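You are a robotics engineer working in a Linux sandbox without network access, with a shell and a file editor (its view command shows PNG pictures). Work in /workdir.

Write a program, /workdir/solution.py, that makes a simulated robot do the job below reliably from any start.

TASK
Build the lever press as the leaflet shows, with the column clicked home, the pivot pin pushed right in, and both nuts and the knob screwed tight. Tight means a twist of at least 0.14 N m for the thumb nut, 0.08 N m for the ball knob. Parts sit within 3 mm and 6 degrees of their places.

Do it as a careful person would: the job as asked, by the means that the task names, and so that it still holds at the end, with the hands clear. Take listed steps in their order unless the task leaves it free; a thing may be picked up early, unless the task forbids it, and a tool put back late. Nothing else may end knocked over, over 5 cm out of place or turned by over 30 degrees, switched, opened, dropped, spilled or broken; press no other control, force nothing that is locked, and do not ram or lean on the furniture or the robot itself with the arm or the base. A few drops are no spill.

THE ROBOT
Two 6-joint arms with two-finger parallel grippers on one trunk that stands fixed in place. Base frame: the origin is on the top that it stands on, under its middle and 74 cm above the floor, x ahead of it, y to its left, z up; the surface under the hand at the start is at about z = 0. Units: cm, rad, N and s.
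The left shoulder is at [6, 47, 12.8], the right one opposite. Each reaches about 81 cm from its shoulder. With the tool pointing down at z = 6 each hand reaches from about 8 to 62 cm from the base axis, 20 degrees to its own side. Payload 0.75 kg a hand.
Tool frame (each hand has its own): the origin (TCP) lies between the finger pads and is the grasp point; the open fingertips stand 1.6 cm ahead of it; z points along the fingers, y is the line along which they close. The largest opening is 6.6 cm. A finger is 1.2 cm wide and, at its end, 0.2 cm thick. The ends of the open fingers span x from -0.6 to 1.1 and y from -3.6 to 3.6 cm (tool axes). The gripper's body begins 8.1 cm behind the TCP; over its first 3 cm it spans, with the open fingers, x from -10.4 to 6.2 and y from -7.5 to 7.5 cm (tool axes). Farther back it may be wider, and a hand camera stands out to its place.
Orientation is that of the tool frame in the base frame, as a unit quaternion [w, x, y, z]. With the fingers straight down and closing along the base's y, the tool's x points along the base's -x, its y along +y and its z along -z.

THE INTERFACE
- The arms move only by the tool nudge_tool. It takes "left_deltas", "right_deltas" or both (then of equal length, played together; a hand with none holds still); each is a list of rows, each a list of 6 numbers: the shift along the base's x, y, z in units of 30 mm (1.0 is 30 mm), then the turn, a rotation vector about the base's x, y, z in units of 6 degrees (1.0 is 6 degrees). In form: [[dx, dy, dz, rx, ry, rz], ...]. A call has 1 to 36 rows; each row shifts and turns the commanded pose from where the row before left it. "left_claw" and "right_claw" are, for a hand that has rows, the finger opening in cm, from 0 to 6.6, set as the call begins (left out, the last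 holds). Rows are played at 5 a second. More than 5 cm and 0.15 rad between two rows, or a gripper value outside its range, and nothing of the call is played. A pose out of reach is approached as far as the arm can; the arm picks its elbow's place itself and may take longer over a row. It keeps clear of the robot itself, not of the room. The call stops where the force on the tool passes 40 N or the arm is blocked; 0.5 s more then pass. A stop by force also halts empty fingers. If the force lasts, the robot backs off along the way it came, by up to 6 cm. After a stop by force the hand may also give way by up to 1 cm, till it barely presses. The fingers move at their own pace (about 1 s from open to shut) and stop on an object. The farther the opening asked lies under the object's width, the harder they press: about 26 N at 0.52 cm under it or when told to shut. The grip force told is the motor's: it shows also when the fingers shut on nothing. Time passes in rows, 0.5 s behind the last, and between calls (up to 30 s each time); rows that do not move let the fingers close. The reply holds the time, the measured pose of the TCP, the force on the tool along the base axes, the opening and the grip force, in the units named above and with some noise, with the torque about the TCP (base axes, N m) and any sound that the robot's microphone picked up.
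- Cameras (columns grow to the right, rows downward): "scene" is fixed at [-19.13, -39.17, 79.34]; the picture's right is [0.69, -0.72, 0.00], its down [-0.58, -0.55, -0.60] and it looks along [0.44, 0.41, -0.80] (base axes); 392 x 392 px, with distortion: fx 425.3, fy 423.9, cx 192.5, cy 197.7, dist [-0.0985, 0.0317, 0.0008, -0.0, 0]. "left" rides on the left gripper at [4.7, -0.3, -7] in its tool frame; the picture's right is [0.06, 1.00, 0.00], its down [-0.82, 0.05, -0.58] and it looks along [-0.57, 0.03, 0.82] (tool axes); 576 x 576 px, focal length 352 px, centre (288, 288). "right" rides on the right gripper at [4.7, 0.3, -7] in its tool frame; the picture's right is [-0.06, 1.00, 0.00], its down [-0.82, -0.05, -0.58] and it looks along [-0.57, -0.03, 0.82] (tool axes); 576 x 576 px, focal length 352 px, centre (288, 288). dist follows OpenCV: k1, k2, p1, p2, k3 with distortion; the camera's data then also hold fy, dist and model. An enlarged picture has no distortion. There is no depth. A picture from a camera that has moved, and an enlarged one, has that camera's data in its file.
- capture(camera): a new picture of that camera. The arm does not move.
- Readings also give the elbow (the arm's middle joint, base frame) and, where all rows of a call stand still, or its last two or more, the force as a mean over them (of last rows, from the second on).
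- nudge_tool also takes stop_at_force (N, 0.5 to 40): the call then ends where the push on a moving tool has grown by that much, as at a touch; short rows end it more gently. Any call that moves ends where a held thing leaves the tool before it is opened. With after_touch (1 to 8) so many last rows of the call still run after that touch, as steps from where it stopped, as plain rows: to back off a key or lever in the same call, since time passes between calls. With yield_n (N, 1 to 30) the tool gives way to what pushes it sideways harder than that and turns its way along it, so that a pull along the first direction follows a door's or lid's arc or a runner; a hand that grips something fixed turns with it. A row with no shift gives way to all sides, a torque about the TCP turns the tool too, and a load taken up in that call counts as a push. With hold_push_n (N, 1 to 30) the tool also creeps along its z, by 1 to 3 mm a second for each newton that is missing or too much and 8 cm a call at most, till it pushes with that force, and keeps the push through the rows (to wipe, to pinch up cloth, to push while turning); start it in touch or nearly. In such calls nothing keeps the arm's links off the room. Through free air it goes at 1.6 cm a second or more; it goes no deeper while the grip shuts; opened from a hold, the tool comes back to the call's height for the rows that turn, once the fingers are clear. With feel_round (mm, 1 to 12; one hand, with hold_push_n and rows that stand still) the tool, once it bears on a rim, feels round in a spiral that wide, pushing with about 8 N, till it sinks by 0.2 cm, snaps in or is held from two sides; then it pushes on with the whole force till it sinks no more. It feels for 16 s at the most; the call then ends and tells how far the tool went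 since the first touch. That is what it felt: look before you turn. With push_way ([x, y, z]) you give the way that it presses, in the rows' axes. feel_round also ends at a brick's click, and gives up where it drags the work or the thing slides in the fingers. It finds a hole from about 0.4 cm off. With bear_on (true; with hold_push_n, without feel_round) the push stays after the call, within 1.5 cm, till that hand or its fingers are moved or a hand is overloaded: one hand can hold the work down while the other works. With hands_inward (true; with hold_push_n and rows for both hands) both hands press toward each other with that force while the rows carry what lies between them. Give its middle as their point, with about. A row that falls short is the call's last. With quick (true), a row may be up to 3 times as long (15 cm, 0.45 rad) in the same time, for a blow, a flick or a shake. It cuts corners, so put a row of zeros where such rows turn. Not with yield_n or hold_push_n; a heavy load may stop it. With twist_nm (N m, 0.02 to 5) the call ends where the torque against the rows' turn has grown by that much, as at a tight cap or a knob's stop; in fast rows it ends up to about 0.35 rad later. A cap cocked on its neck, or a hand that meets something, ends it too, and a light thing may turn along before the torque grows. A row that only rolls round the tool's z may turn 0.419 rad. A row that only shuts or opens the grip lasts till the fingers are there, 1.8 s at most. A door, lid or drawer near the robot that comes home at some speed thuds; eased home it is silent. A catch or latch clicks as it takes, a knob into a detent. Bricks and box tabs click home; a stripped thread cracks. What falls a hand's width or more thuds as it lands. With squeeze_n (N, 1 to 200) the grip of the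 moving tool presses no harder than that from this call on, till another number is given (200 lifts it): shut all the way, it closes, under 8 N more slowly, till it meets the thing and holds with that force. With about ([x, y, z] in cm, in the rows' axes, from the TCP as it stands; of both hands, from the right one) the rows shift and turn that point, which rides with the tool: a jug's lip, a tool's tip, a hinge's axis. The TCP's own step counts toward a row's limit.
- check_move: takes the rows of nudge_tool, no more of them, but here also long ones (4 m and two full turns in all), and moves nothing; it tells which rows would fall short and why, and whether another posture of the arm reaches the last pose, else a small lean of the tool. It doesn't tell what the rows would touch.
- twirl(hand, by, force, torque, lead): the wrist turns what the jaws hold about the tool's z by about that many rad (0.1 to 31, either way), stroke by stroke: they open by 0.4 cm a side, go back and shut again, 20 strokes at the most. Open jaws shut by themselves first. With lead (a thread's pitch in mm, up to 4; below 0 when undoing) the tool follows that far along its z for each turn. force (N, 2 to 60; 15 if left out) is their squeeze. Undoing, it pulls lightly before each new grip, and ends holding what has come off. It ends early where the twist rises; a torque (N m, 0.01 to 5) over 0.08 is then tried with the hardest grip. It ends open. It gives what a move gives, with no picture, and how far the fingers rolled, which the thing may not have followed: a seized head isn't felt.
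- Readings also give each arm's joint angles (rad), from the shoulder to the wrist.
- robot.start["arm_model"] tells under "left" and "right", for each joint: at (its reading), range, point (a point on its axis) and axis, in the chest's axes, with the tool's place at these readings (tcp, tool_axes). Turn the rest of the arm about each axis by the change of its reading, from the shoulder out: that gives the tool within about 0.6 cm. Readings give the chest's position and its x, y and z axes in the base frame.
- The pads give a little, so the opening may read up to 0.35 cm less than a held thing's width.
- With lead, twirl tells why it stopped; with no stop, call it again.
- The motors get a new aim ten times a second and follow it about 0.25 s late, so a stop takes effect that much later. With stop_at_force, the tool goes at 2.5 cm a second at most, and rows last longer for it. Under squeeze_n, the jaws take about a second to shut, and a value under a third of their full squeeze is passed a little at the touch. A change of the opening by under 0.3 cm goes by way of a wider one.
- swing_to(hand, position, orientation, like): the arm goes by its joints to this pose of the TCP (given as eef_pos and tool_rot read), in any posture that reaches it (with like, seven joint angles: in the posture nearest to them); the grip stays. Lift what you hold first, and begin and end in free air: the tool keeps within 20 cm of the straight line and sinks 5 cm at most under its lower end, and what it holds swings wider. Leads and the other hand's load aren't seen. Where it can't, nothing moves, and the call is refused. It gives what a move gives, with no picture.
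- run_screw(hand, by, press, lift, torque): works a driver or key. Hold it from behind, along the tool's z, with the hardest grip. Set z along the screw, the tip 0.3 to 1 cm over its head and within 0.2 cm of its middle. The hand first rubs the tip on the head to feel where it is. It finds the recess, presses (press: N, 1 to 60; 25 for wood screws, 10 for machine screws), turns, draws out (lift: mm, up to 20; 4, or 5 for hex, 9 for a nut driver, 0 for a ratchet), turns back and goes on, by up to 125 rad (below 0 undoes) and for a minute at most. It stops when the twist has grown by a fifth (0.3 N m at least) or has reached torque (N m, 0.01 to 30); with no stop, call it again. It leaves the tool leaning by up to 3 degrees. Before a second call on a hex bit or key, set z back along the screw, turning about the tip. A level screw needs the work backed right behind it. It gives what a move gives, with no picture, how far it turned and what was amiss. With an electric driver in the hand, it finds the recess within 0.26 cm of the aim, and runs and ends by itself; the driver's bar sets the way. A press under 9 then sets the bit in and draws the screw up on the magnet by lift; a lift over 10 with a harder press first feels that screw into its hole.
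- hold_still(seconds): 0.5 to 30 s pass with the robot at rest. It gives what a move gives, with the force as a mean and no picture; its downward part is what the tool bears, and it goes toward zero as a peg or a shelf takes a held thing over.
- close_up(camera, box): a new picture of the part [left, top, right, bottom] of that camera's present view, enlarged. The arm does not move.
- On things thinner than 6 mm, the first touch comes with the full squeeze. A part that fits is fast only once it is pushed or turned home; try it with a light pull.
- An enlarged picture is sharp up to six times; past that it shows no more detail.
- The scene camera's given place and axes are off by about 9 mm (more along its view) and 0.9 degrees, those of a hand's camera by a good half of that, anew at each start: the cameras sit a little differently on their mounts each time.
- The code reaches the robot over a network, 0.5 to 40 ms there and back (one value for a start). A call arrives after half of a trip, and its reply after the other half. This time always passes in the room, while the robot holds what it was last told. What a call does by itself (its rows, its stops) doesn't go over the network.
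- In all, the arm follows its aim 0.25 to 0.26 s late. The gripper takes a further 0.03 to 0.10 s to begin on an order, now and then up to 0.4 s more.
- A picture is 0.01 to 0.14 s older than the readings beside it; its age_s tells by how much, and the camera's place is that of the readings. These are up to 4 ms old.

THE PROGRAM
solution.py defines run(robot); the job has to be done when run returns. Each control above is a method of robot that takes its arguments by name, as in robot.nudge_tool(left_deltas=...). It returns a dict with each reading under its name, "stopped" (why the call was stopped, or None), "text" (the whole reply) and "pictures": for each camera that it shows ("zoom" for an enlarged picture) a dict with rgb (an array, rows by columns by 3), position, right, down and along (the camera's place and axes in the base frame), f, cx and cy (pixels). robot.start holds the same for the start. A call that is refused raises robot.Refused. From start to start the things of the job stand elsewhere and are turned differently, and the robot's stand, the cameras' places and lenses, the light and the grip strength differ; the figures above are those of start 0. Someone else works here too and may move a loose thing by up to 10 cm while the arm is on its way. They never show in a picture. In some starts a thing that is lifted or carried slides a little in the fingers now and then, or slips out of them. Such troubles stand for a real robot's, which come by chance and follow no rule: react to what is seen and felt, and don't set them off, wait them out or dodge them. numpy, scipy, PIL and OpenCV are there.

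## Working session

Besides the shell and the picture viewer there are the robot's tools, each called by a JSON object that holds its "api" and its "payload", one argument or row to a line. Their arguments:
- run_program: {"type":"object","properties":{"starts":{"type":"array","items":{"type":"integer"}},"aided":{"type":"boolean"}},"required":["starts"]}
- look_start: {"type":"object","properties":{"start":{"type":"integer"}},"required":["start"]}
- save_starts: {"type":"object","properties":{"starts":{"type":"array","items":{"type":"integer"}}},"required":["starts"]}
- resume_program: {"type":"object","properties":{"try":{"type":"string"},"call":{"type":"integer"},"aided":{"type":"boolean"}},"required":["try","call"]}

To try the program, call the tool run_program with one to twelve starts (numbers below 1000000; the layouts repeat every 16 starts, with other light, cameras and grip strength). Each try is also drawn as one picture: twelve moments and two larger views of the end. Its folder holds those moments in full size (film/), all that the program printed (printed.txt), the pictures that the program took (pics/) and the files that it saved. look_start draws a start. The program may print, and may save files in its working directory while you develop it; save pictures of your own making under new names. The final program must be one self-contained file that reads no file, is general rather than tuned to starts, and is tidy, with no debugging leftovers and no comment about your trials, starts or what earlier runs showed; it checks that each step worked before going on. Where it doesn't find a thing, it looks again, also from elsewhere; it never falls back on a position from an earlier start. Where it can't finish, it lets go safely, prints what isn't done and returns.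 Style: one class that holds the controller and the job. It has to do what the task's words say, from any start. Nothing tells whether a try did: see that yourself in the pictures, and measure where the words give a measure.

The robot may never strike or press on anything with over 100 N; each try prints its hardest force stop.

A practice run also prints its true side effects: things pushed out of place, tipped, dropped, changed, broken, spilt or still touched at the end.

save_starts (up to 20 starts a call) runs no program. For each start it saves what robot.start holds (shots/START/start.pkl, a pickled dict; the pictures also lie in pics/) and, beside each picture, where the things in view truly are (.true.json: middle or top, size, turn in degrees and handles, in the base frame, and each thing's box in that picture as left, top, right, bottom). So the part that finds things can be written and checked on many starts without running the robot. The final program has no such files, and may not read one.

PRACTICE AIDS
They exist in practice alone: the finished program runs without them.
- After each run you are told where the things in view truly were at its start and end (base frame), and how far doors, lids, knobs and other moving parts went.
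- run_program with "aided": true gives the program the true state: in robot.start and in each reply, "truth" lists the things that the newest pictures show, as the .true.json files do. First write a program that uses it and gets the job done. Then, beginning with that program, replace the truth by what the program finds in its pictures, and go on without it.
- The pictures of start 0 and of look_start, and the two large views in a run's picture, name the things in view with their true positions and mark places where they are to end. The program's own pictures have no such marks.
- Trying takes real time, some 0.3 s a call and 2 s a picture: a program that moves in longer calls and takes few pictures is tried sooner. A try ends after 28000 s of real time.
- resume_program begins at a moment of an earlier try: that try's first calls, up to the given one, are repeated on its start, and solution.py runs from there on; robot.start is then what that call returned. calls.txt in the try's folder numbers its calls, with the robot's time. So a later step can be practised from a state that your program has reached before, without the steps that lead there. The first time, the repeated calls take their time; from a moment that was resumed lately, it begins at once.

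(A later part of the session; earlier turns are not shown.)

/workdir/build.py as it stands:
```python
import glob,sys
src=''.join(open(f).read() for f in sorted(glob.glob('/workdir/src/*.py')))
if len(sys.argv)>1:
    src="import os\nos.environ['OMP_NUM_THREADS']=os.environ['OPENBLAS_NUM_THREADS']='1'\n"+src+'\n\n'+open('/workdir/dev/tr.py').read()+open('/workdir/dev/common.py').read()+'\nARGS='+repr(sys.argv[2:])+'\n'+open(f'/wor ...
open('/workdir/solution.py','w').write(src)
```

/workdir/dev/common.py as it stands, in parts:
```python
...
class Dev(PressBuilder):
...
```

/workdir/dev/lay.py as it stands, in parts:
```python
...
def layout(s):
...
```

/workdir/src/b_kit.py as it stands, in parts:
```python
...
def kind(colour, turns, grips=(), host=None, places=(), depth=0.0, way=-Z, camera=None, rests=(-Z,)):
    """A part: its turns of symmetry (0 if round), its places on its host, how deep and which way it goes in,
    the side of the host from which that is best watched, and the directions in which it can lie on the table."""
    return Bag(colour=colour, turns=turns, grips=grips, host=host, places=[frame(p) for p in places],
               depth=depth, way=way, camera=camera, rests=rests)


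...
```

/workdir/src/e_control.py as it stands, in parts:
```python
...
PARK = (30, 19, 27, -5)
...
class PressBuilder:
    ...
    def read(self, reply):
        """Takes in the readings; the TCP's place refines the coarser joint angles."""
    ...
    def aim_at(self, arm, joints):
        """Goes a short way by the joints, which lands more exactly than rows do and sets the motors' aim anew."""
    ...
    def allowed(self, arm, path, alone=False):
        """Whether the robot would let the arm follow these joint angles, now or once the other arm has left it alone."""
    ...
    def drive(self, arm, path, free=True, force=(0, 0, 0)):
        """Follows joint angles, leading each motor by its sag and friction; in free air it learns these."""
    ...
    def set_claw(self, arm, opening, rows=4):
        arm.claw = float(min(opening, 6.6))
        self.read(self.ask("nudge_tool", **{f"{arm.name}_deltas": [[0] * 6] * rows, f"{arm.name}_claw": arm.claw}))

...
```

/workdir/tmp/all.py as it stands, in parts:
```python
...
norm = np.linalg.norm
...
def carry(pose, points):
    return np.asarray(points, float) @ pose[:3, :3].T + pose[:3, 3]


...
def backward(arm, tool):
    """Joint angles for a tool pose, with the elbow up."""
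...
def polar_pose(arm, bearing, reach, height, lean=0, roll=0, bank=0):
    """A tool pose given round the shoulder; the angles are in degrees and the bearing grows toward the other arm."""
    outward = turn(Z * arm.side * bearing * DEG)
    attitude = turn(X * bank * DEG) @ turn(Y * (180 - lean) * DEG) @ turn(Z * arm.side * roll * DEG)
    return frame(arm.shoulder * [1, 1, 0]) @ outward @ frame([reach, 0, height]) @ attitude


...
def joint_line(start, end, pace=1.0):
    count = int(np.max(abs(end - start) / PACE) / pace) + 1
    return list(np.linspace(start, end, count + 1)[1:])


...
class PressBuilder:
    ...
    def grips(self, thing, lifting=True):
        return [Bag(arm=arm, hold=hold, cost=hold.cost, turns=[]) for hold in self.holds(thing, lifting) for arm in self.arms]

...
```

```bash
cd /workdir && cat src/h_steps.py; cat dev/common.py dev/full.py dev/tr.py dev/ed.py
```

```text
    # ------------------------------------------------------------ the steps of the job

    def screw(self, arm, thing, home):
        """Runs the load down its thread in long strokes, then feels its way on until it is well tight."""
        width, tight, tool = arm.opening, TWISTS[thing.name] + 0.105, frame(0.3 * Z * (thing.turned == 0)) @ home
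        limit, twist, firm = thing.turned + 60, 0.0, 0
        while firm < 2:
            if thing.turned > limit:
                raise Setback(f"the {thing.name} does not take on its thread")
            if arm.side * arm.goal[5] > 2.79:
                tool = home
                self.set_claw(arm, width + 1.0, 2)
                self.spin(arm, tool, -2.8)
                arm.bias[:5] += 0.4 * np.clip(arm.goal - arm.joints, -0.01, 0.01)[:5]
                self.set_claw(arm, 0, 2)
                if abs(arm.opening - width) > 0.5:
                    raise Setback(f"the {thing.name} has left its stud")
            roll = arm.side * arm.goal[5]
            stride = min(max(33 - thing.turned, 0.06 if twist > 0.6 * tight else 0.2), 2.8 - roll)
            twist, thing.turned = self.spin(arm, tool, roll + stride), thing.turned + stride
            firm = (firm + 1) * (twist > tight)
            if twist > 0.1:
                self.note("@", round(thing.turned, 2), round(twist, 2), (arm.tool - home)[:3, 3], arm.opening, self.true(thing))

    def seat(self, arm, thing, home):
        """Lets the load go home a stretch at a time, wiggling it on where it sticks. Gives how far it stays out."""
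        way, pushes = self.named[thing.kind.host].pose[:3, :3] @ thing.kind.way, [5, 8, 11]
        left = (home - arm.tool)[:3, 3] @ way
        while left > 0.12 and pushes:
            aim = left - 1.7 if left > 1.8 else -0.3
            self.glide(arm, frame(-aim * way) @ home, 0.4, free=False)
            left = (home - arm.tool)[:3, 3] @ way
            self.note("left", (arm.tool - home)[:3, 3], self.true(thing))
            if left > max(aim + 0.45, 0.12):
                self.wiggle(arm, frame(-max(left - 0.4, 0) * way) @ home, way, pushes.pop(0))
                hold, left = arm.hold, (home - arm.tool)[:3, 3] @ way
                self.check_hold(self.look(arm))
                if norm(rotvec(inv(hold) @ arm.hold)) > 0.1:
                    raise Setback(f"the {thing.name} has turned in the fingers")
                self.note("wiggled", (arm.tool - home)[:3, 3], self.true(thing))
            elif aim < 0:
                break
        return left

    def click(self, arm, home):
        """Presses the column down, harder each time, until its catch is heard."""
        for push in (6, 10, 15, 20):
            if not self.clicked:
                self.wiggle(arm, frame(-0.2 * Z) @ home, -Z, push)

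    def hook(self, arm, thing, ahead):
        """Sets the lever down ahead of its place, nose first, and draws it back until its notch catches on the fork."""
        if self.seat(arm, thing, frame(0.15 * Z) @ ahead @ inv(arm.hold)) > 0.3:
            raise Setback("the lever sticks in the fork")
        for shift in (0.7, 1.1, 1.5):
            self.glide(arm, ahead @ frame((-shift, 0, -0.3)) @ inv(arm.hold), 0.15, free=False)
            self.note("hook", twist_of(AHEAD @ inv(ahead) @ arm.tool @ arm.hold), self.true(thing))
            if shift > 1 and (inv(ahead) @ arm.tool @ arm.hold)[0, 3] > 0.55 - shift:
                break

    def push(self, arm, thing, home):
        """Pushes the pin on by stages, watching how far it has truly gone in, since the press leans when it sticks."""
        head = self.named[thing.kind.host]
        way, snags = head.pose[:3, :3] @ thing.kind.way, 0
        aim = gap = (home - arm.tool)[:3, 3] @ way
        while gap > SEATED or gap - aim < 0.75:
            if gap - aim > 0.9:
                snags, aim = snags + 1, gap - 0.4
                if snags > 4:
                    self.named["lever"].done = False
                    raise Setback("the pin sticks")
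                self.wiggle(arm, frame(-aim * way) @ home, way, 2 + snags, 2 + 0.5 * snags)
            else:
                aim = max(aim - 1.0, min(aim - 0.25, -0.5))
                self.glide(arm, frame(-aim * way) @ home, 0.25, free=False)
            felt = (home - arm.tool)[:3, 3] @ way
            gap = min(self.shortfall(self.look(arm), thing), felt + 0.6)
            self.note("push", np.array([aim, felt, gap]), self.true(thing))

    def slide_base(self):
        """Slides the base, which is too heavy to lift, to where the arms can best work on it."""
        base, route = self.named["base"], self.base_route()
        grips = self.grips_at(base, base.pose, self.grips(base, False)) if route else []
        for plan in grips:
            tools = [pose @ plan.turns[0] @ inv(plan.hold.pose) for pose in route]
            if all(in_range(joints_for(plan.arm, tool)) and gaps(hand_bodies(tool, 6), self.scenery(base)).min() > 0.5 for tool in tools):
                arm, plan.take = plan.arm, plan.turns[0]
                self.grasp(base, plan)
                level = frame(0.2 * Z)
                for tool in tools:
                    self.glide(arm, level @ tool, 0.4, free=False)
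                lag = np.clip(twist_of(inv(arm.tool) @ tools[-1]), -2, 2) * [1, 1, 0, 0, 0, 1]
                self.glide(arm, level @ tools[-1] @ step(0.8 * lag), 0.4, free=False)
                self.let_go(arm)
                self.note("slid", len(route), (base.pose - route[-1])[:3, 3], heading(base.pose @ inv(route[-1])) / DEG)
                base.pose = resting(base.shape, -Z, heading(base.pose), carry(base.pose, base.shape.middle))
                if self.spot(view := self.look(arm), base) is None:
                    raise self.lose(view, base)
                return

    def advance(self, thing):
        """Takes a part one move nearer to being fitted: to a handier spot, or into its place."""
        started = thing.host is self.named[thing.kind.host] and thing.gap < thing.kind.depth - 0.3 and thing.name != "lever"
        plan = self.plan(thing)
        arm, way = plan.arm, self.named[thing.kind.host].pose[:3, :3] @ thing.kind.way
        self.note("=====", thing.name, arm.name, round(plan.cost, 1), plan.hold.tilt, plan.stop is not None and plan.stop[:2, 3], started)
        thing.arm = arm
        thing.tried.append(plan.hold.key)
        self.grasp(thing, plan)
        if started:
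            home, arm.exit = frame(thing.gap * way) @ arm.tool @ arm.hold, -way * (thing.kind.depth + 0.5)
        else:
            self.glide(arm, frame(4.5 * Z) @ arm.tool)
            self.check_hold(self.look(arm))
            if plan.stop is not None:
                self.put_down(arm, plan.stop @ plan.give)
                thing.tried.pop()
                return
            plan.give = AHEAD if thing.name == "lever" else plan.give
            home, thing.turned = self.enter(thing, plan), 0.0
        tool = home @ inv(arm.hold)
        if thing.name in TWISTS:
            self.screw(arm, thing, tool)
        elif thing.name == "lever":
            self.hook(arm, thing, home)
        elif thing.name == "pin":
            self.push(arm, thing, tool)
        elif self.seat(arm, thing, tool) > max(thing.kind.depth - 1.0, 0.35):
            raise Setback(f"the {thing.name} sticks on its way in")
        elif thing.name == "column":
            self.click(arm, tool)
        self.let_go(arm)
        thing.worked = self.clicked or thing.name != "column"
        self.inspect(thing, thing.name != "lever")
        if not thing.done:
            raise Setback(f"the {thing.name} is not home")
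        self.save(thing.name)

    def free_hand(self, arm):
        """After a setback: leaves a screwed part on its stud, puts any other load down, and rises clear."""
        thing, arm.goal, arm.bias = arm.load, arm.joints, np.clip(arm.bias, -0.008, 0.008)
        self.aim_at(arm, arm.joints)
        if thing:
            self.set_claw(arm, 0)
            if arm.opening < 0.15:
                thing.lost = True
                self.let_go(arm)
            elif thing.name in TWISTS and arm.exit.any():
                self.let_go(arm)
                self.inspect(thing)
            else:
                self.glide(arm, frame(arm.exit) @ arm.tool, 0.4, free=False)
                arm.exit = 0 * Z
                self.put_down(arm, self.refuge(arm))
        else:
            self.set_claw(arm, arm.opening + 1.0 * (arm.claw == 0), 2)
            self.rise(arm, 4)
            self.rise(arm, 6)

    def refuge(self, arm):
        """A free spot on which the load can be stood as it is held."""
        thing, hold = arm.load, Bag(pose=arm.hold, width=arm.opening)
        for spot in self.clearings(thing):
            stances = [self.stance(arm, thing, hold, resting(thing.shape, -Z, yaw, spot), 3 * Z) for yaw in np.arange(6) * PI / 3]
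            best = min(stances, key=lambda stance: stance.cost)
            if best.cost < 6:
                return best.pose
        raise Setback(f"there is nowhere to put the {thing.name} down")

    def recover(self, thing, before):
        """Frees the hands, checks the last part that was fitted and finds again whatever is needed next."""
        for arm in self.arms:
            self.free_hand(arm)
        if self.named["base"].lost:
            self.seek(self.named["base"])
        for part in self.things:
            if part.worked and (part.lost or part is before and thing.near and not thing.host):
                self.inspect(part, glance=False)

    def build(self):
        parts, base = [thing for thing in self.things if thing.kind.host], self.named["base"]
        setbacks, troubled = [], False
        while (thing := next((part for part in parts if not part.done), None)) and setbacks.count(thing) < 8:
            try:
                if troubled:
                    self.recover(thing, parts[parts.index(thing) - 1])
                    troubled = thing.near = False
                elif base.pose is None or self.root(thing).lost or thing.pose is None:
                    self.seek(base if base.pose is None else self.root(thing))
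                elif not base.done:
                    base.done = True
                    self.slide_base()
                else:
                    self.advance(thing)
                    if thing.done and thing.name == "knob":
                        self.inspect(self.named["pin"], glance=False)
            except (Setback, self.robot.Refused) as why:
                print(f"Setback: {why}.")
                self.note("SETBACK", why)
                setbacks.append(thing)
                troubled = True
        self.finish([part.name for part in parts if not part.done])

    def finish(self, missing):
        """Lets go, takes both hands clear and says what is left to do."""
        for action in (self.free_hand, self.park):
            for arm in self.arms:
                try:
                    action(arm)
                except (Setback, self.robot.Refused) as why:
                    print(f"While clearing away, {why}.")
        print(f"Not fitted: {', '.join(missing)}." if missing else "The press is built.")


def run(robot):
    builder = PressBuilder(robot)
    builder.survey()
    builder.build()
import pickle,time,traceback,sys
np.set_printoptions(precision=2,suppress=True,linewidth=200)
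T0=time.time()
LOG=open('log.txt','w')
def log(*a): print(*a,file=LOG,flush=True)
class Spy:
    def __init__(s,r): s.r=r;s.start=r.start;s.Refused=r.Refused;s.n=0;s.truth={};s.seen={};s.rel={}
    def watch(s,t):
        n=NAMES[t['name']]
        if n=='nut' and t['centre'][2]>2: return
        L=s.seen.setdefault(n,[]);c=np.array(t['centre']);k=min(L,key=lambda k:norm(k[0]-c),default=None)
        held=any(a.load and a.load.name==n and norm(a.tool[:3,3]-c)<60 for a in s.b.arms)
        if k is None or n=='nut' and len(L)<2 and norm(k[0]-c)>1: return L.append([c,s.n,held,t['yaw']])
        if norm(k[0]-c)>.7 and not held and not k[2]: log('  MOVED',n,f'#{k[1]}..{s.n}',k[0],k[3],'->',c,t['yaw'],'tilt',t['tilt'],'tools',*[a.tool[:3,3].round() for a in s.b.arms])
        k[:]=c,s.n,held,t['yaw']
    def held(s,r):
        for a in s.b.arms:
            L=[t for t in r.get('truth') or [] if a.load and NAMES.get(t['name'])==a.load.name]
            if not a.load: s.rel.pop(a.name,0)
            if not L or a.name+'_joint angles' not in r: continue
            T=tool_at(a,np.delete(r[a.name+'_joint angles'],2));t=min(L,key=lambda t:norm(T[:3,3]-t['centre']));rel=carry(inv(T),t['centre']);old=s.rel.get(a.name)
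            if old is not None and norm(rel-old)>.7 and not a.exit.any(): log('  SLIP',a.load.name,f'#{s.n}',rel-old,'tool',T[:3,3].round(),'at',t['centre'],'tilt',t['tilt'],'w',r[a.name+'_width'])
            s.rel[a.name]=rel
    def __getattr__(s,name):
        def call(**k):
            r=getattr(s.r,name)(**k);s.n+=1;s.held(r)
            for t in r.get('truth') or []:
                if t['name'] in NAMES: s.watch(t)
            for t in r.get('truth') or []:
                if t['name'] in NAMES: s.truth[NAMES[t['name']]]=[u for u in r['truth'] if u['name']==t['name']]
            extra=[l for l in r.get('text','').split('\n') if l.strip() and ('short' in l or 'reach' in l or not l.startswith(('left','right','t:','chest','truth','stops so far')))]
            if name=='check_move' and 'fall short' in r['text'] and 'other arm' not in r['text']: log('   CHECK',r['text'][:140].replace('\n',' | '))
            if name not in('capture','close_up','check_move'):
                h=k.get('hand') or ('left' if 'left_deltas' in k else 'right')
                log(f'   #{s.n} {name} {h[0]} t={r["t"]:.0f}',{a:(len(b) if 'deltas' in a else b) for a,b in k.items() if a not in('hand','position','orientation','like') and 'claw' not in a},np.array(r[h+'_eef_pos']),'F',np.array(r[h+'_wrist_force']),'w',r[h+'_width'],round(r[h+'_gripper_force']),*(['Tz',r[h+'_ft_torque'][2]] if 'twist_nm' in k else []),' | '.join(extra).replace('; the commanded pose is now the measured one',''))
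            return r
        return call
def pack(o,memo):
    if id(o) in memo: return memo[id(o)]
    if isinstance(o,Bag):
        for n in KINDS:
            if o is KINDS[n]: return ('@kind',n)
            if o is SHAPES[n]: return ('@shape',n)
        d=memo[id(o)]={'@bag':1};d.update({k:pack(v,memo) for k,v in vars(o).items()});return d
    if isinstance(o,list): return [pack(v,memo) for v in o]
    if isinstance(o,dict): return {k:pack(v,memo) for k,v in o.items()}
    return o
def unpack(o,memo):
    if id(o) in memo: return memo[id(o)]
    if isinstance(o,tuple) and len(o)==2 and isinstance(o[0],str) and o[0] in('@kind','@shape'): return (KINDS if o[0]=='@kind' else SHAPES)[o[1]]
    if isinstance(o,dict) and '@bag' in o:
        b=memo[id(o)]=Bag();vars(b).update({k:unpack(v,memo) for k,v in o.items() if k!='@bag'});return b
    if isinstance(o,list): return [unpack(v,memo) for v in o]
    if isinstance(o,dict): return {k:unpack(v,memo) for k,v in o.items()}
    return o
class Dev(PressBuilder):
    def __init__(s,r,run=None,tag=None):
        import glob
        if run is None: super().__init__(Spy(r));pickle.dump(dict(r.start),open('start.pkl','wb'))
        else:
            super().__init__(Bag(start=pickle.load(open('/workdir/shots/0/start.pkl','rb'))));s.robot=Spy(r);d=glob.glob(f'/workdir/runs/{run}*')[0];s.restore(f'{d}/ck_{tag}.pkl')
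            s.robot.n=int([l for l in open(d+'/log.txt') if l.startswith(f'CHECKPOINT {tag} ')][-1].split()[-1])
        s.robot.b=s
    def look(s,arm):
        v=super().look(arm)
        with open('looks.pkl','ab') as f: pickle.dump(dict(n=s.robot.n,h=arm.name,st={k:x for k,x in s.reply.items() if k not in('pictures','text','truth')},truth=[t for L in s.robot.truth.values() for t in L]),f)
        return v
    def note(s,view,thing=None,fit=None,*rest):
        if isinstance(view,str): return log('  ',view,*[x for x in(thing,fit,*rest) if x is not None])
        a=view.arm;held=a.load is thing
        ref=inv(a.mount)@a.hold if held else inv(view.eye)@rest[0] if rest else inv(view.eye)@thing.pose if thing.pose is not None else fit.pose
        d=twist_of(inv(ref)@fit.pose)
        log(f'  fit#{s.robot.n}',thing.name,'held' if held else '','%.2f len %.0f'%(fit.score,fit.length),d[:3],d[3:]/DEG)
        view.im=draw(view,thing.shape,fit.pose,s.screens(view,thing),getattr(view,'im',None),1,(0,255,255) if held else (255,0,255))
        view.n=getattr(view,'n',s.robot.n);im=view.im.copy();cv2.putText(im,str(view.n),(5,25),0,.8,(255,0,0),2)
        cv2.imwrite(f'v{view.n:04d}.jpg',im[...,::-1])
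    def save(s,tag):
        pickle.dump(pack({k:v for k,v in vars(s).items() if k not in('robot','reply','body') and not callable(v)},{}),open(f'ck_{tag}.pkl','wb'));log('CHECKPOINT',tag,'real %.0f cpu %.0f'%(time.time()-T0,time.process_time()),s.robot.n)
    def restore(s,path):
        lens=[a.lens for a in s.arms];seats=[t.seat for t in s.things];vars(s).update(unpack(pickle.load(open(path,'rb')),{}))
        for t,q in zip(s.things,seats): t.seat=q
        for a,l in zip(s.arms,lens): a.lens=l
    def tell(s,*names):
        for n in names:
            for t in s.robot.truth.get(n,[]): log('  TRUTH',n,*[v for k,v in t.items() if k not in('name','size')])
    def true(s,t):
        """truth of a thing relative to the true base: centre offset from its place, yaw, tilt"""
        L=s.robot.truth.get(t.name);B=s.robot.truth.get('base')
        if not L or not B: return ''
        B=B[0];G=frame([*B['centre'][:2],0],rot(Z*B['yaw']*DEG));P=frame();u=t
        while u.kind.host: P=u.seat@P;u=s.named[u.kind.host]
        want=carry(P,t.shape.middle);k=min(L,key=lambda k:norm(carry(inv(G),k['centre'])-want))
        return f"TRUE {carry(inv(G),k['centre'])-want} yaw {wrap(k['yaw']-B['yaw'],360):.0f} tilt {k['tilt']} z {k['foot_top_z']} base {B['centre'][:2]} {B['yaw']:.0f} {B['tilt']}"
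def run(robot):
    if not ARGS: b=Dev(robot);b.survey();b.save('survey')
    else: b=Dev(robot,*ARGS[0].split(':'))
    try: b.build()
    except Exception: log(traceback.format_exc());print('CRASH')
    b.save('end')
# truth helpers; exec'd into a namespace that has the src modules
NAMES={'leaflet':'leaflet','press base':'base','die plate':'plate','thumb nut':'nut','brass nest':'nest','square column':'column','press head':'head','guide bush':'bush','return spring':'spring','steel ram':'ram','finger guard':'guard','wooden holder':'holder','red lever':'lever','pivot pin':'pin','ball knob':'knob'}
def true_pose(t):
    n=NAMES[t['name']];R=rot(Z*t['yaw']*DEG);c=np.array(t['centre'],float)
    if n=='leaflet': return frame([c[0],c[1],0],R@rot(Z*PI/2))
    if n=='pin': c[2]=.866 if c[2]<1 else c[2]
    else: c[2]=SHAPES[n].middle[2]+t['foot_top_z'][0]
    return frame(c-R@SHAPES[n].middle,R)
def all_truth(D):
    T={}
    for d in D:
        for t in d['truth']:
            if t['name'] in NAMES: T[t['name'],tuple(np.round(np.array(t['centre'][:2])/1.)) if 'nut' in t['name'] else 0]=(NAMES[t['name']],true_pose(t))
    return list(T.values())
def campose(p): return frame(p['position'],rot(rotvec(np.column_stack([p['right'],p['down'],p['along']]))))
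def draw(view,shape,pose,screens=(),im=None,k=1,col=(255,0,255)):
    if im is None: im=cv2.resize((255*(view.rgb/255.)**.7).astype(np.uint8),None,fx=k,fy=k,interpolation=cv2.INTER_CUBIC)
    l=outline(view,shape,pose,screens)
    for u in project(view,carry(pose,l.points)): cv2.circle(im,tuple((((u+.5)*k-.5)*16).astype(int).tolist()),16,col,-1,cv2.LINE_AA,4)
    return im
def sub(f,a,b,n=1):
    f=f if '/' in f else __import__('glob').glob(f'/workdir/src/{f}*')[0]
    s=open(f).read(); assert s.count(a)>=1,(f,a); assert n==0 or s.count(a)==1,('many',f,a); open(f,'w').write(s.replace(a,b))
def meth(f,name,new):
    """replace a whole method/function"""
    import re
    f=__import__('glob').glob(f'/workdir/src/{f}*')[0];s=open(f).read()
    m=re.search(r'^( *)def '+name+r'\(.*\n(?:(?:\1 +.*)?\n)*',s,re.M);assert m,name
    old=m.group(0);tail=old[len(old.rstrip('\n')):]
    open(f,'w').write(s[:m.start()]+(new.strip('\n')+tail if new else '')+s[m.end():])
```

```bash
cd /workdir && ls runs | tail -15 && ls runs/050_start25* && cat dev/l.sh dev/s.sh dev/gaps.sh && cat dev/pl.py dev/lay.py dev/off.py dev/vs.py && du -sh runs && df -h . | tail -1
```

```text
048_start28
048_start29
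048_start31
049_start24
050_start16
050_start17
050_start19
050_start21
050_start23
050_start24
050_start25
050_start27
050_start28
050_start30
050_start31
calls.txt
ck_column.pkl
ck_end.pkl
ck_guard.pkl
ck_head.pkl
ck_nest.pkl
ck_nut.pkl
ck_plate.pkl
ck_survey.pkl
film
film.png
log.txt
looks.pkl
pics
printed.txt
solution.py
start.pkl
v0053.jpg
v0056.jpg
v0062.jpg
v0065.jpg
v0068.jpg
v0071.jpg
v0079.jpg
v0084.jpg
v0117.jpg
v0120.jpg
v0124.jpg
v0127.jpg
v0130.jpg
v0136.jpg
v0142.jpg
v0145.jpg
v0151.jpg
v0154.jpg
v0158.jpg
v0161.jpg
v0167.jpg
v0229.jpg
v0235.jpg
v0238.jpg
v0240.jpg
v0243.jpg
v0247.jpg
v0250.jpg
v0258.jpg
v0320.jpg
v0325.jpg
v0329.jpg
v0332.jpg
v0338.jpg
v0341.jpg
v0344.jpg
v0347.jpg
v0355.jpg
v0358.jpg
v0365.jpg
v0371.jpg
v0380.jpg
v0386.jpg
v0389.jpg
v0393.jpg
v0396.jpg
v0399.jpg
v0402.jpg
v0408.jpg
v0413.jpg
v0420.jpg
v0423.jpg
v0427.jpg
v0430.jpg
v0433.jpg
v0436.jpg
v0438.jpg
v0443.jpg
v0449.jpg
v0452.jpg
v0458.jpg
v0461.jpg
v0466.jpg
v0472.jpg
v0478.jpg
v0481.jpg
v0487.jpg
v0490.jpg
v0494.jpg
v0497.jpg
v0503.jpg
v0508.jpg
v0514.jpg
v0517.jpg
v0523.jpg
v0526.jpg
v0530.jpg
v0536.jpg
v0542.jpg
v0545.jpg
v0547.jpg
v0550.jpg
v0554.jpg
v0557.jpg
v0563.jpg
v0566.jpg
v0569.jpg
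v0572.jpg
v0576.jpg
v0583.jpg
v0586.jpg
v0588.jpg
v0591.jpg
v0707.jpg
v0753.jpg
v0969.jpg
v1015.jpg
v1126.jpg
v1172.jpg
#!/bin/bash
/workdir/dev/lg.sh "$@" | grep -v "^ #.* [0-9]* $" | grep -v "MOVED nut.* 3.1\]" | sed 's/base \[[^]]*\] [-0-9]* //g'
#!/bin/bash
for r in "$@"; do echo "## $(basename /workdir/runs/$r*)"; /workdir/dev/l.sh $r "CHECKPOINT survey" | grep -E "${G:-MOVED|SLIP|SETBACK|SLID|found|slid|stopped|thud|crack|Error|CHECKPOINT end|refused}" | cut -c1-${W:-190} | head -${N:-30}; done
#!/bin/bash
# inspections that were not plainly fine
for r in "$@"; do for d in /workdir/runs/$r*; do dev/l.sh $(basename $d) | awk -v R=$(basename $d) '/=====/{n=$2} /^ fit#/{if($3!="held"){last=$2" "$3}} /^ gap/{print R, last, $0}'; done; done | sed 's/_start//; s/z \[.*//' | python3 -c "
import sys,re
for l in sys.stdin:
    g=[float(x) for x in re.search(r'gap \[([^]]*)',l)[1].split()];m=re.search(r'TRUE \[([^]]*)\] yaw \S+ tilt (\d+)',l)
    t=[float(x) for x in m[1].split()] if m else [0]*3
    if not g or max(g)>.12 or abs(t[2])>.16 or abs(t[1])>.25 or m and 2<int(m[2])%90<88: print(l.strip())
"
exec(open('/workdir/dev/lay.py').read())
for s in map(int,sys.argv[1:]):
    b=layout(s);b.allowed=lambda *a,**k:True;out=[];t0=time.time()
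    B=b.named['base'].pose
    for t in b.things:
        if not t.kind.host: continue
        if t.pose is None: out.append(t.name+'?')
        else:
            try: p=b.plan(t);out.append(t.name+':%s%s%.1f/%.1f'%(p.arm.name[0],'' if p.stop is None else '>',p.cost,p.hold.cost))
            except Setback: out.append(t.name+':--')
        b.attach(t,b.named[t.kind.host],t.seat)
    print(s,B[:2,3],round(heading(B)/DEG),' '.join(out),round(time.time()-t0))
exec(open('/workdir/dev/off.py').read())
import json
def layout(s):
    R=Bag(start=pickle.load(open(f'/workdir/shots/{s%16}/start.pkl','rb')));b=PressBuilder(R)
    T=all_truth([dict(truth=(lambda j:j if isinstance(j,list) else j['things'])(json.load(open(f)))) for f in glob.glob(f'/workdir/shots/{s}/pics/*.true.json')])
    f=[f for f in glob.glob('/workdir/data/sv/*.pkl') if int(os.path.basename(f)[:-4])%16==s]
    if f: T=all_truth(pickle.load(open(f[0],'rb')))
    for t in b.things:
        for k,(n,p) in enumerate(T):
            if n==t.name: t.pose=p;T.pop(k);break
    for n in IN_HOLDER:
        if b.named['holder'].pose is not None: b.attach(b.named[n],b.named['holder'],IN_HOLDER[n])
    b.allowed=lambda *a,**k:True
    return b
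import os,sys,glob,pickle,time
os.environ['OMP_NUM_THREADS']=os.environ['OPENBLAS_NUM_THREADS']='1'
sys.path.insert(0,'/workdir/dev')
from sheet import sheet,gam,dec
SRC=''.join(open(f).read() for f in sorted(glob.glob('/workdir/src/*.py')))+'\n'+open('/workdir/dev/tr.py').read()
open('/workdir/tmp/all.py','w').write(SRC);exec(compile(SRC,'/workdir/tmp/all.py','exec'))
np.set_printoptions(precision=2,suppress=True,linewidth=200)
def offline(s):
    D=pickle.load(open(f'/workdir/data/sv/{s}.pkl','rb'))
    R=Bag(start=pickle.load(open(f'/workdir/shots/{s%16}/start.pkl','rb')));b=PressBuilder(R);V=[]
    for d in D:
        R.capture=lambda camera:dict(text='',pictures={camera:dec(d['pic'])})
        b.read(d['st']);V.append(b.look(b.arms[d['h']=='right']))
    return b,V,all_truth(D)
def err(t,T,G):
    e=min((twist_of(inv(p)@G@t.pose) for n,p in T if n==t.name),key=lambda e:norm(e[:2]),default=np.full(6,np.nan))
    return norm(e[:2]),wrap(e[5],2*PI/t.kind.turns)/DEG if t.kind.turns else 0
def solved(s):
    b,V,T=offline(s);it=iter(V);b.look=lambda a:next(it);b.drive=b.aim_at=lambda *a,**k:None;b.survey();return b,V,T
def ck(run,tag):
    import __main__;cwd=os.getcwd();os.chdir('/workdir/tmp');exec(open('/workdir/dev/common.py').read(),vars(__main__));os.chdir(cwd)
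    b=__main__.Dev(Bag(start=None,Refused=KeyError),run,tag);b.allowed=lambda *a,**k:True;return b
def looks(run):
    import json
    d=glob.glob(f'/workdir/runs/{run}*')[0];L=[]
    with open(d+'/looks.pkl','rb') as f:
        while True:
            try: L.append(pickle.load(f))
            except EOFError: break
    F=sorted((f for f in glob.glob(d+'/pics/*.png') if not os.path.basename(f).startswith('000')),key=lambda f:int(os.path.basename(f).split('_')[0]))
    for l,f in zip(L,F): l['f']=f;assert l['h'] in f
    return d,L
def relook(b,l):
    import json
    p=json.load(open(l['f'][:-3]+'json'));p['rgb']=cv2.imread(l['f'])[...,::-1].copy();old=b.robot
    b.robot=Bag(capture=lambda camera:dict(text='',pictures={camera:p}));b.read(l['st']);v=PressBuilder.look(b,b.arms[l['h']=='right']);b.robot=old;v.n=l['n'];return v
def resurvey(run,note=None):
    d,L=looks(run);b=PressBuilder(Bag(start=pickle.load(open(d+'/start.pkl','rb')),Refused=KeyError));it=iter(L);V=[]
    def look(a): V.append(relook(b,next(it)));return V[-1]
    b.look=look;b.drive=b.aim_at=lambda *a,**k:None;b.allowed=lambda *a,**k:True
    if note: b.note=note
    b.survey();return b,V,all_truth(L[:len(V)]+[b.robot.start])
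import sys,glob;sys.path.insert(0,'/workdir/dev')
from sheet import *
d=sorted(glob.glob(f'/workdir/runs/{sys.argv[1]}*'))[-1];lo,hi=int(sys.argv[2]),int(sys.argv[3])
F=[f for f in sorted(glob.glob(d+'/v*.jpg')) if lo<=int(f[-8:-4])<=hi]
n=int(sys.argv[4]) if len(sys.argv)>4 else min(len(F),3)
sheet([cv2.imread(f)[...,::-1] for f in F],'/workdir/tmp/a.png',n,int(sys.argv[5]) if len(sys.argv)>5 else min(576,1500//n))
2.1G	runs
/dev/vda        252G  3.8G   78G   5% /
```

View /workdir/start0/pics/000_scene.png

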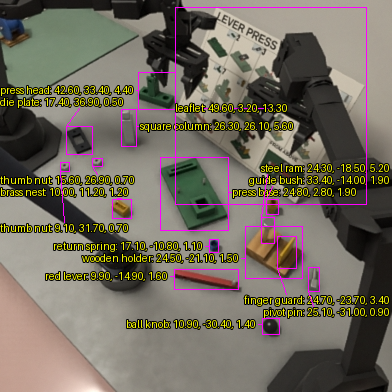

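```bash
cd /workdir && G="SLIP|SETBACK|found|thud" N=14 W=170 dev/s.sh 050_start17 050_start19 050_start21 050_start23 050_start25 050_start27 050_start28 050_start30 050_start31
```

```text
## 050_start17
 SETBACK the knob is not home
 SETBACK the knob is not home
## 050_start19
 SLIP plate #89 [-0.11 0.73 -0.06] tool [21. 1. 7.] at [21.4, 0.3, 6.0] tilt 0 w 3.96
 SLIP nut #157 [-0.09 -0.77 0.02] tool [11. 6. 5.] at [11.3, 5.7, 3.4] tilt 1 w 2.12
 SLIP nest #365 [-0.5 -0.65 -0.04] tool [20. -3. 7.] at [20.3, -3.1, 5.6] tilt 0 w 2.13
 SETBACK the column is not home
 SLIP head #543 [0.7 -0.7 0.02] tool [16. 1. 23.] at [16.9, 0.8, 19.0] tilt 0 w 2.76
## 050_start21
 SETBACK the nut is not where it was
 found nut 0.76 [-0. -0. -1.] [3.99 23.72 0.]
 SLIP pin #739 [-4.29 3.98 22.14] tool [21. -19. 24.] at [20.0, -14.7, 0.9] tilt 90 w 0.0
 SETBACK the pin slipped out of the fingers
 found pin 0.64 [-0. -0. -1.] [20.64 -14.24 0.87]
 SETBACK the pin is not home
 SETBACK the knob has slid in the fingers
## 050_start23
 SETBACK the nut slipped out of the fingers
 found nut 0.78 [-0. -0. -1.] [12.93 32.03 -0.]
 SETBACK the nest slipped out of the fingers
 found nest 0.79 [-0. -0. -1.] [41.61 42.61 0.]
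 SLIP bush #642 [-0.24 0.74 0.05] tool [32. -5. 19.] at [32.2, -4.8, 17.4] tilt 22 w 2.39
 SLIP ram #732 [-0.38 -0.66 0.03] tool [21. -3. 28.] at [20.5, -3.2, 22.9] tilt 0 w 2.08
 SLIP pin #829 [0.59 8.81 9.72] tool [21. -26. 11.] at [19.1, -17.3, 0.9] tilt 90 w 0.0
 SETBACK the pin slipped out of the fingers
 found pin 0.59 [-0. -0. -1.] [19.56 -17.92 0.87]
 SLIP knob #910 [-0.76 -0.05 0.27] tool [10. -24. 20.] at [9.3, -23.6, 19.1] tilt 19 w 2.71
## 050_start25
 SETBACK the nest has turned in the fingers
 SLIP bush #594 [-0.32 2.03 16.99] tool [47. -35. 20.] at [48.6, -33.9, 1.1] tilt 81 w 0.04
 SETBACK the bush slipped out of the fingers
 found bush 0.43 [-0. -0. -1.] [48.91 -33.64 -0.]
 SETBACK the bush is not where it was
 found bush 0.52 [-0. -0. -1.] [47.36 -34.66 -0.]
 SETBACK the bush is not where it was
 SETBACK the bush is nowhere to be seen
 found bush 0.45 [-0. -0. -1.] [49.29 -34.52 -0.]
 SETBACK the bush is not where it was
 found bush 0.53 [-0. -0. -1.] [47.41 -34.27 -0.]
 SETBACK the bush is not where it was
 found bush 0.44 [-0. -0. -1.] [49.31 -34.53 -0.]
 SETBACK the bush is not where it was
## 050_start27
 SETBACK the nut has left its stud
 found nut 0.44 [-0. -0. -1.] [17.52 -27.54 -0.]
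 SETBACK the nut is not where it was
 found nut 0.45 [-0. -0. -1.] [17.51 -27.57 0.]
 SETBACK the nut is not where it was
 found nut 0.5 [-0. -0. -1.] [41.13 11.4 0.]
 SETBACK there is no grip that takes the nut to its place
 SETBACK the nut is nowhere to be seen
 found nut 0.44 [-0. -0. -1.] [17.36 -28.66 0.]
 SETBACK the nut is not where it was
 found nut 0.45 [-0. -0. -1.] [17.58 -28.71 -0.]
 SETBACK the nut is not where it was
 found nut 0.46 [-0. -0. -1.] [17. -29.14 0.]
 SLIP nut #1216 [3.54 -19.19 1.14] tool [21. -12. 8.] at [22.3, -10.9, 3.1] tilt 0 w 1.85
## 050_start28
 SLIP nest #328 [0.03 -1.27 0.21] tool [33. -1. 10.] at [32.8, -2.1, 8.5] tilt 3 w 2.18
 SETBACK the lever has turned in the fingers
 SETBACK the pin is not home
## 050_start30
 SLIP nut #216 [1.21 -1.72 -0.01] tool [19. -3. 8.] at [18.3, -2.3, 6.3] tilt 1 w 2.11
 SLIP nest #302 [0.47 -0.79 0.02] tool [19. 0. 7.] at [18.3, 1.0, 5.6] tilt 1 w 2.19
 SLIP guard #355 [-0.55 -1.29 -0.02] tool [14. -4. 11.] at [14.0, -3.9, 7.9] tilt 0 w 0.38
 SLIP column #390 [-1.06 -0.4 -0.09] tool [17. 1. 17.] at [16.7, 1.9, 11.4] tilt 0 w 1.55
 SETBACK there is no grip that takes the head to its place
 found head 0.65 [-0. -0. -1.] [17.5 38.65 -0.]
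 SETBACK there is no grip that takes the head to its place
 found head 0.65 [-0. -0. -1.] [17.45 38.62 -0.]
 SETBACK there is no grip that takes the head to its place
 found head 0.64 [-0. -0. -1.] [17.45 38.64 -0.]
 SETBACK there is no grip that takes the head to its place
 found head 0.64 [-0. -0. -1.] [17.46 38.62 -0.]
 SETBACK there is no grip that takes the head to its place
 found head 0.65 [-0. -0. -1.] [17.49 38.66 -0.]
## 050_start31
 SETBACK the plate slipped out of the fingers
 found plate 0.68 [-0. -0. -1.] [41.48 12.39 0.]
 SETBACK the nut has left its stud
 SETBACK the plate has turned in the fingers
 SETBACK the plate slipped out of the fingers
 SETBACK the plate is nowhere to be seen
 SETBACK the plate is nowhere to be seen
 SETBACK the plate is nowhere to be seen
 SETBACK the plate is nowhere to be seen
 SETBACK the plate is nowhere to be seen
```

```bash
cd /workdir && cat > tmp/lays.py <<'E'
exec(open('/workdir/dev/lay.py').read())
ims=[]
for s in range(16):
    b=layout(s);k=4.0
    im=np.full((int(70*k),int(124*k),3),235,np.uint8)
    P=lambda p:np.column_stack([(62-p[:,1])*k,(60-p[:,0])*k]).astype(np.int32)
    col=dict(green=(30,120,30),dark=(20,20,20),steel=(130,130,160),yellow=(220,170,0),blue=(0,0,255),red=(230,0,0),wood=(160,100,40))
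    for sh,p in b.body:
        for so in sh.solids: cv2.polylines(im,[cv2.convexHull(P(carry(p,so)))],True,(0,0,0))
    for t in b.things[::-1]:
        if t.pose is None: print(s,t.name,'?');continue
        for so in t.shape.solids: 
            cv2.fillConvexPoly(im,cv2.convexHull(P(carry(t.pose,so))),col[t.kind.colour]);cv2.polylines(im,[cv2.convexHull(P(carry(t.pose,so)))],True,(0,0,0))
    cv2.putText(im,str(s),(5,20),0,.7,(255,0,0),2);ims.append(im)
    print(s,[(t.name,round(min(norm((carry(t.pose,t.kind.grips[0].point)-a.shoulder)[:2]) for a in b.arms),1)) for t in b.things if t.kind.grips and t.pose is not None and min(norm((carry(t.pose,t.kind.grips[0].point)-a.shoulder)[:2]) for a in b.arms)<17])
cv2.imwrite('/workdir/tmp/a.png',np.vstack([np.hstack(ims[i:i+4]) for i in range(0,16,4)])[...,::-1])
E
python3 tmp/lays.py
```

```text
0 [('plate', np.float64(15.2)), ('nut', np.float64(15.6))]
1 [('knob', np.float64(12.7))]
2 [('knob', np.float64(15.6))]
3 [('nut', np.float64(15.9)), ('knob', np.float64(15.1))]
4 [('nut', np.float64(13.4))]
5 [('nut', np.float64(16.0)), ('spring', np.float64(16.1)), ('knob', np.float64(15.4))]
6 []
7 [('nut', np.float64(16.8))]
8 [('nut', np.float64(11.8)), ('pin', np.float64(16.3))]
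9 [('nut', np.float64(14.3)), ('knob', np.float64(13.4))]
10 [('nut', np.float64(14.9))]
11 [('knob', np.float64(14.8))]
12 []
13 knob ?
13 [('nut', np.float64(15.7))]
14 [('head', np.float64(13.6)), ('pin', np.float64(13.3)), ('knob', np.float64(16.3))]
15 [('knob', np.float64(17.0))]
```

View /workdir/tmp/a.png

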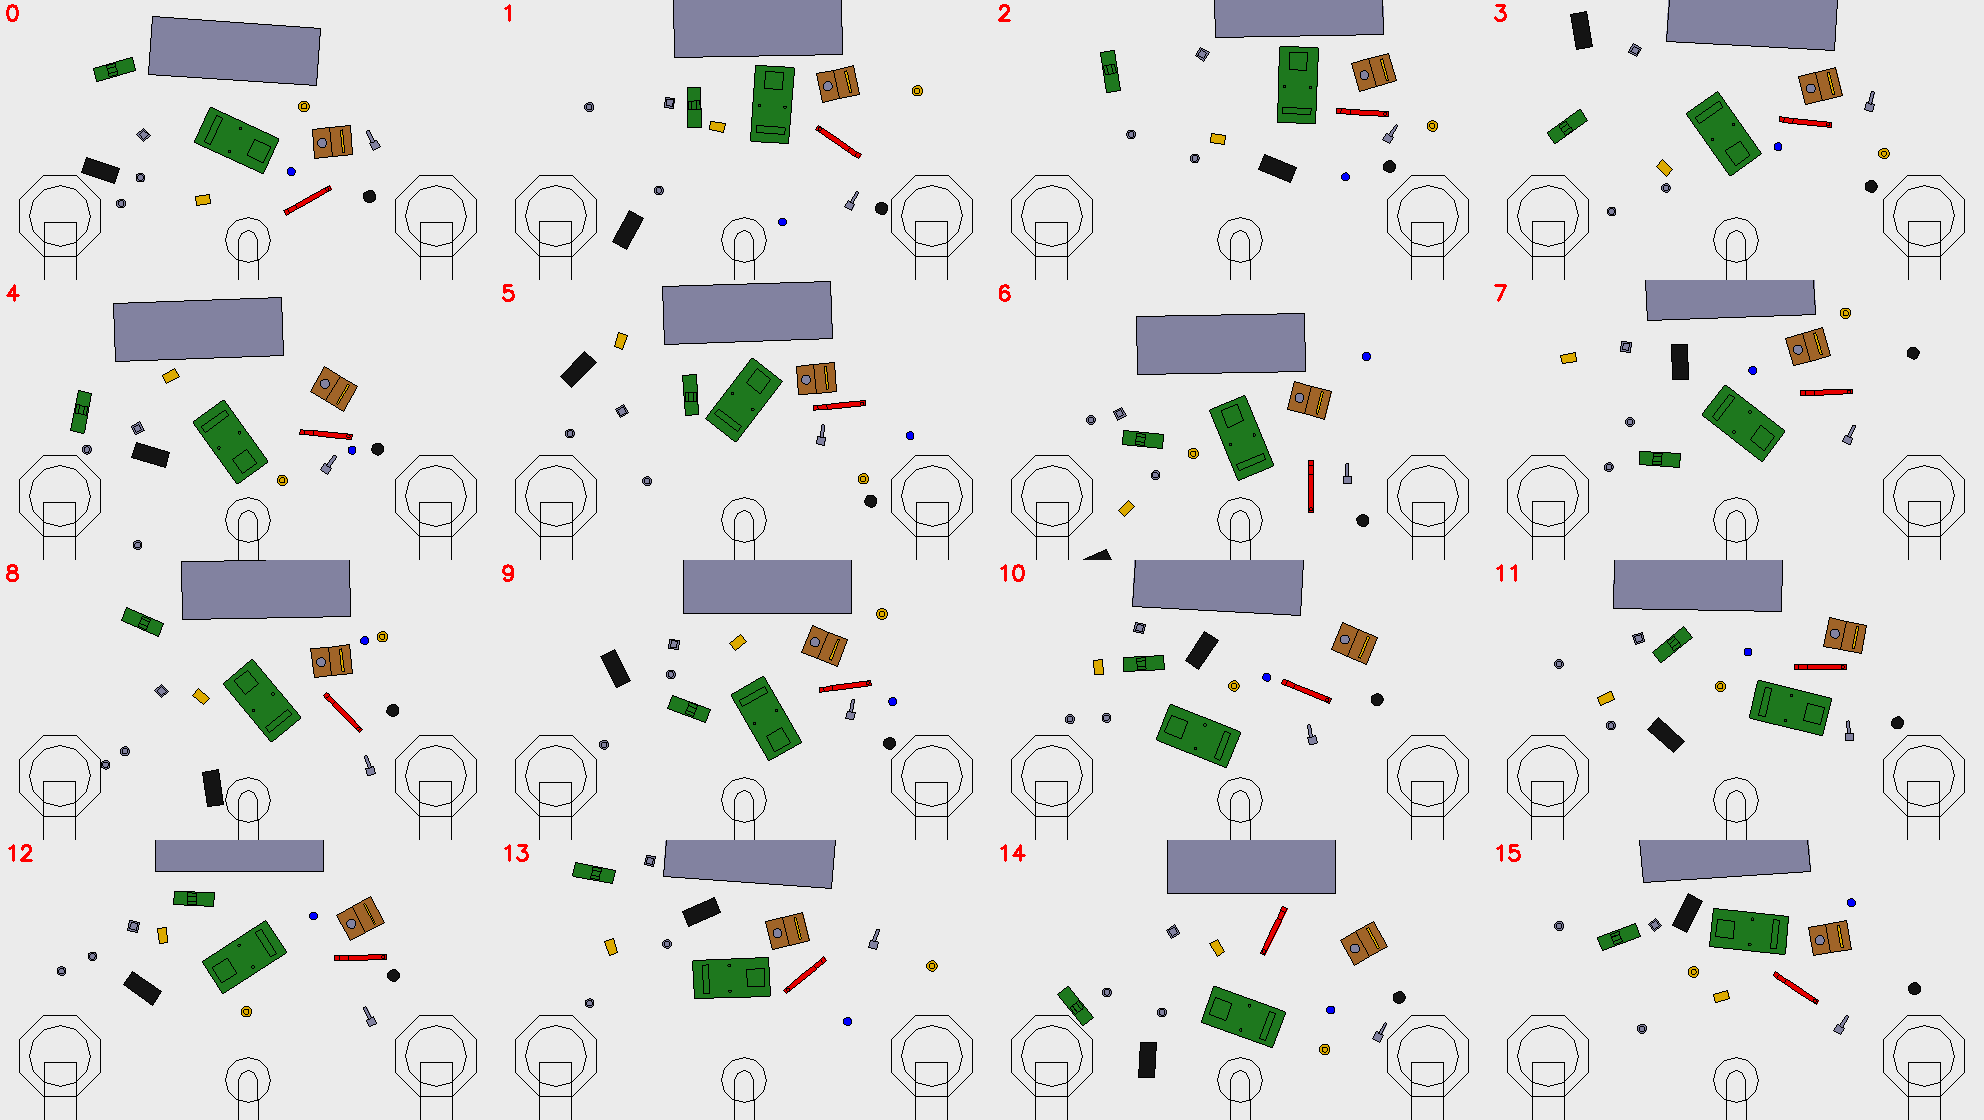

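```bash
cd /workdir && cp -r src tmp/src_050 && cat > dev/guard2.py <<'E'
def run(robot):
    b=Dev(robot);arm=b.arms[0]
    for a in b.arms:
        b.drive(a, joint_line(a.goal, backward(a, polar_pose(a, *PARK))), free=False);b.aim_at(a,a.goal)
    for claw in (6.6,2.4):
        b.set_claw(arm,claw,6)
        for z in (1.8,8.4):
            for lean,roll,bank in ((0,0,0),(0,90,0),(0,170,0),(-12,90,0),(0,90,30),(0,90,-30),(0,60,0),(0,120,0)):
                lo,hi=8,24
                for _ in range(6):
                    r=(lo+hi)/2
                    path=joint_line(arm.goal,backward(arm,polar_pose(arm,60,24,20,lean,roll,bank)),5)+[backward(arm,polar_pose(arm,60,q,z,lean,roll,bank)) for q in (24,r)]
                    lo,hi=(lo,r) if b.allowed(arm,path) else (r,hi)
                print(claw,z,lean,roll,bank,hi)
E
python3 build.py guard2
```

```text
(no output)
```

{"api": "run_program", "payload": {
  "starts": [0],
  "aided": true
}}

```text
start 0: the program ran to its end; ended at 16 s after 198 calls; force stops 0; side effects: none; picture: runs/051_start0/film.png
truly, at the start (base frame, cm): press base middle [24.8, 2.8, 1.9], turned 65.0 degrees; die plate middle [17.4, 36.9, 0.5], turned 162.0 degrees; brass nest middle [10.0, 11.2, 1.2], turned -175.0 degrees; press head middle [42.6, 33.4, 4.4], turned -74.0 degrees; guide bush middle [33.4, -14.0, 1.9], turned 13.0 degrees; return spring middle [17.1, -10.8, 1.1], turned 49.0 degrees; steel ram middle [24.3, -18.5, 5.2], turned -85.0 degrees; finger guard middle [24.7, -23.7, 3.4], turned -85.0 degrees; red lever middle [9.9, -14.9, 1.6], turned -61.0 degrees; pivot pin middle [25.1, -31.0, 0.9], turned -62.0 degrees; thumb nut middle [15.6, 26.9, 0.7], turned -116.0 degrees; thumb nut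 middle [9.1, 31.7, 0.7], turned 118.0 degrees; square column middle [26.3, 26.1, 5.6], turned -47.0 degrees; ball knob middle [10.9, -30.4, 1.4], turned 51.0 degrees; wooden holder middle [24.5, -21.1, 1.5], turned -85.0 degrees; leaflet middle [49.6, 3.2, 13.3], turned -94.0 degrees
truly, at the end (base frame, cm): press base middle [24.8, 2.8, 1.9], turned 65.0 degrees; die plate middle [17.4, 36.9, 0.5], turned 162.0 degrees; brass nest middle [10.0, 11.2, 1.2], turned -175.0 degrees; press head middle [42.6, 33.4, 4.4], turned -74.0 degrees; guide bush middle [33.4, -14.0, 1.9], turned 13.0 degrees; return spring middle [17.1, -10.8, 1.1], turned 49.0 degrees; steel ram middle [24.3, -18.5, 5.2], turned -85.0 degrees; finger guard middle [24.7, -23.7, 3.4], turned -85.0 degrees; red lever middle [9.9, -14.9, 1.6], turned -61.0 degrees; pivot pin middle [25.1, -31.0, 0.9], turned -62.0 degrees; thumb nut middle [15.6, 26.9, 0.7], turned -116.0 degrees; thumb nut middle [9.1, 31.7, 0.7], turned 118.0 degrees; square column middle [26.3, 26.1, 5.6], turned -47.0 degrees; ball knob middle [10.9, -30.4, 1.4], turned 51.0 degrees; wooden holder middle [24.5, -21.1, 1.5], turned -85.0 degrees
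6.6 1.8 0 0 0 14.25
6.6 1.8 0 90 0 17.0
6.6 1.8 0 170 0 16.0
6.6 1.8 -12 90 0 16.0
6.6 1.8 0 90 30 17.0
6.6 1.8 0 90 -30 18.25
6.6 1.8 0 60 0 17.5
6.6 1.8 0 120 0 17.25
6.6 8.4 0 0 0 12.25
6.6 8.4 0 90 0 15.0
6.6 8.4 0 170 0 11.5
6.6 8.4 -12 90 0 14.75
6.6 8.4 0 90 30 14.75
6.6 8.4 0 90 -30 15.25
6.6 8.4 0 60 0 15.25
6.6 8.4 0 120 0 14.0
2.4 1.8 0 0 0 14.25
2.4 1.8 0 90 0 15.0
2.4 1.8 0 170 0 16.0
2.4 1.8 -12 90 0 13.75
2.4 1.8 0 90 30 17.0
2.4 1.8 0 90 -30 18.25
2.4 1.8 0 60 0 15.5
2.4 1.8 0 120 0 15.5
2.4 8.4 0 0 0 12.5
2.4 8.4 0 90 0 12.75
2.4 8.4 0 170 0 11.75
2.4 8.4 -12 90 0 12.75
2.4 8.4 0 90 30 12.75
2.4 8.4 0 90 -30 13.25
2.4 8.4 0 60 0 13.25
2.4 8.4 0 120 0 12.75
```

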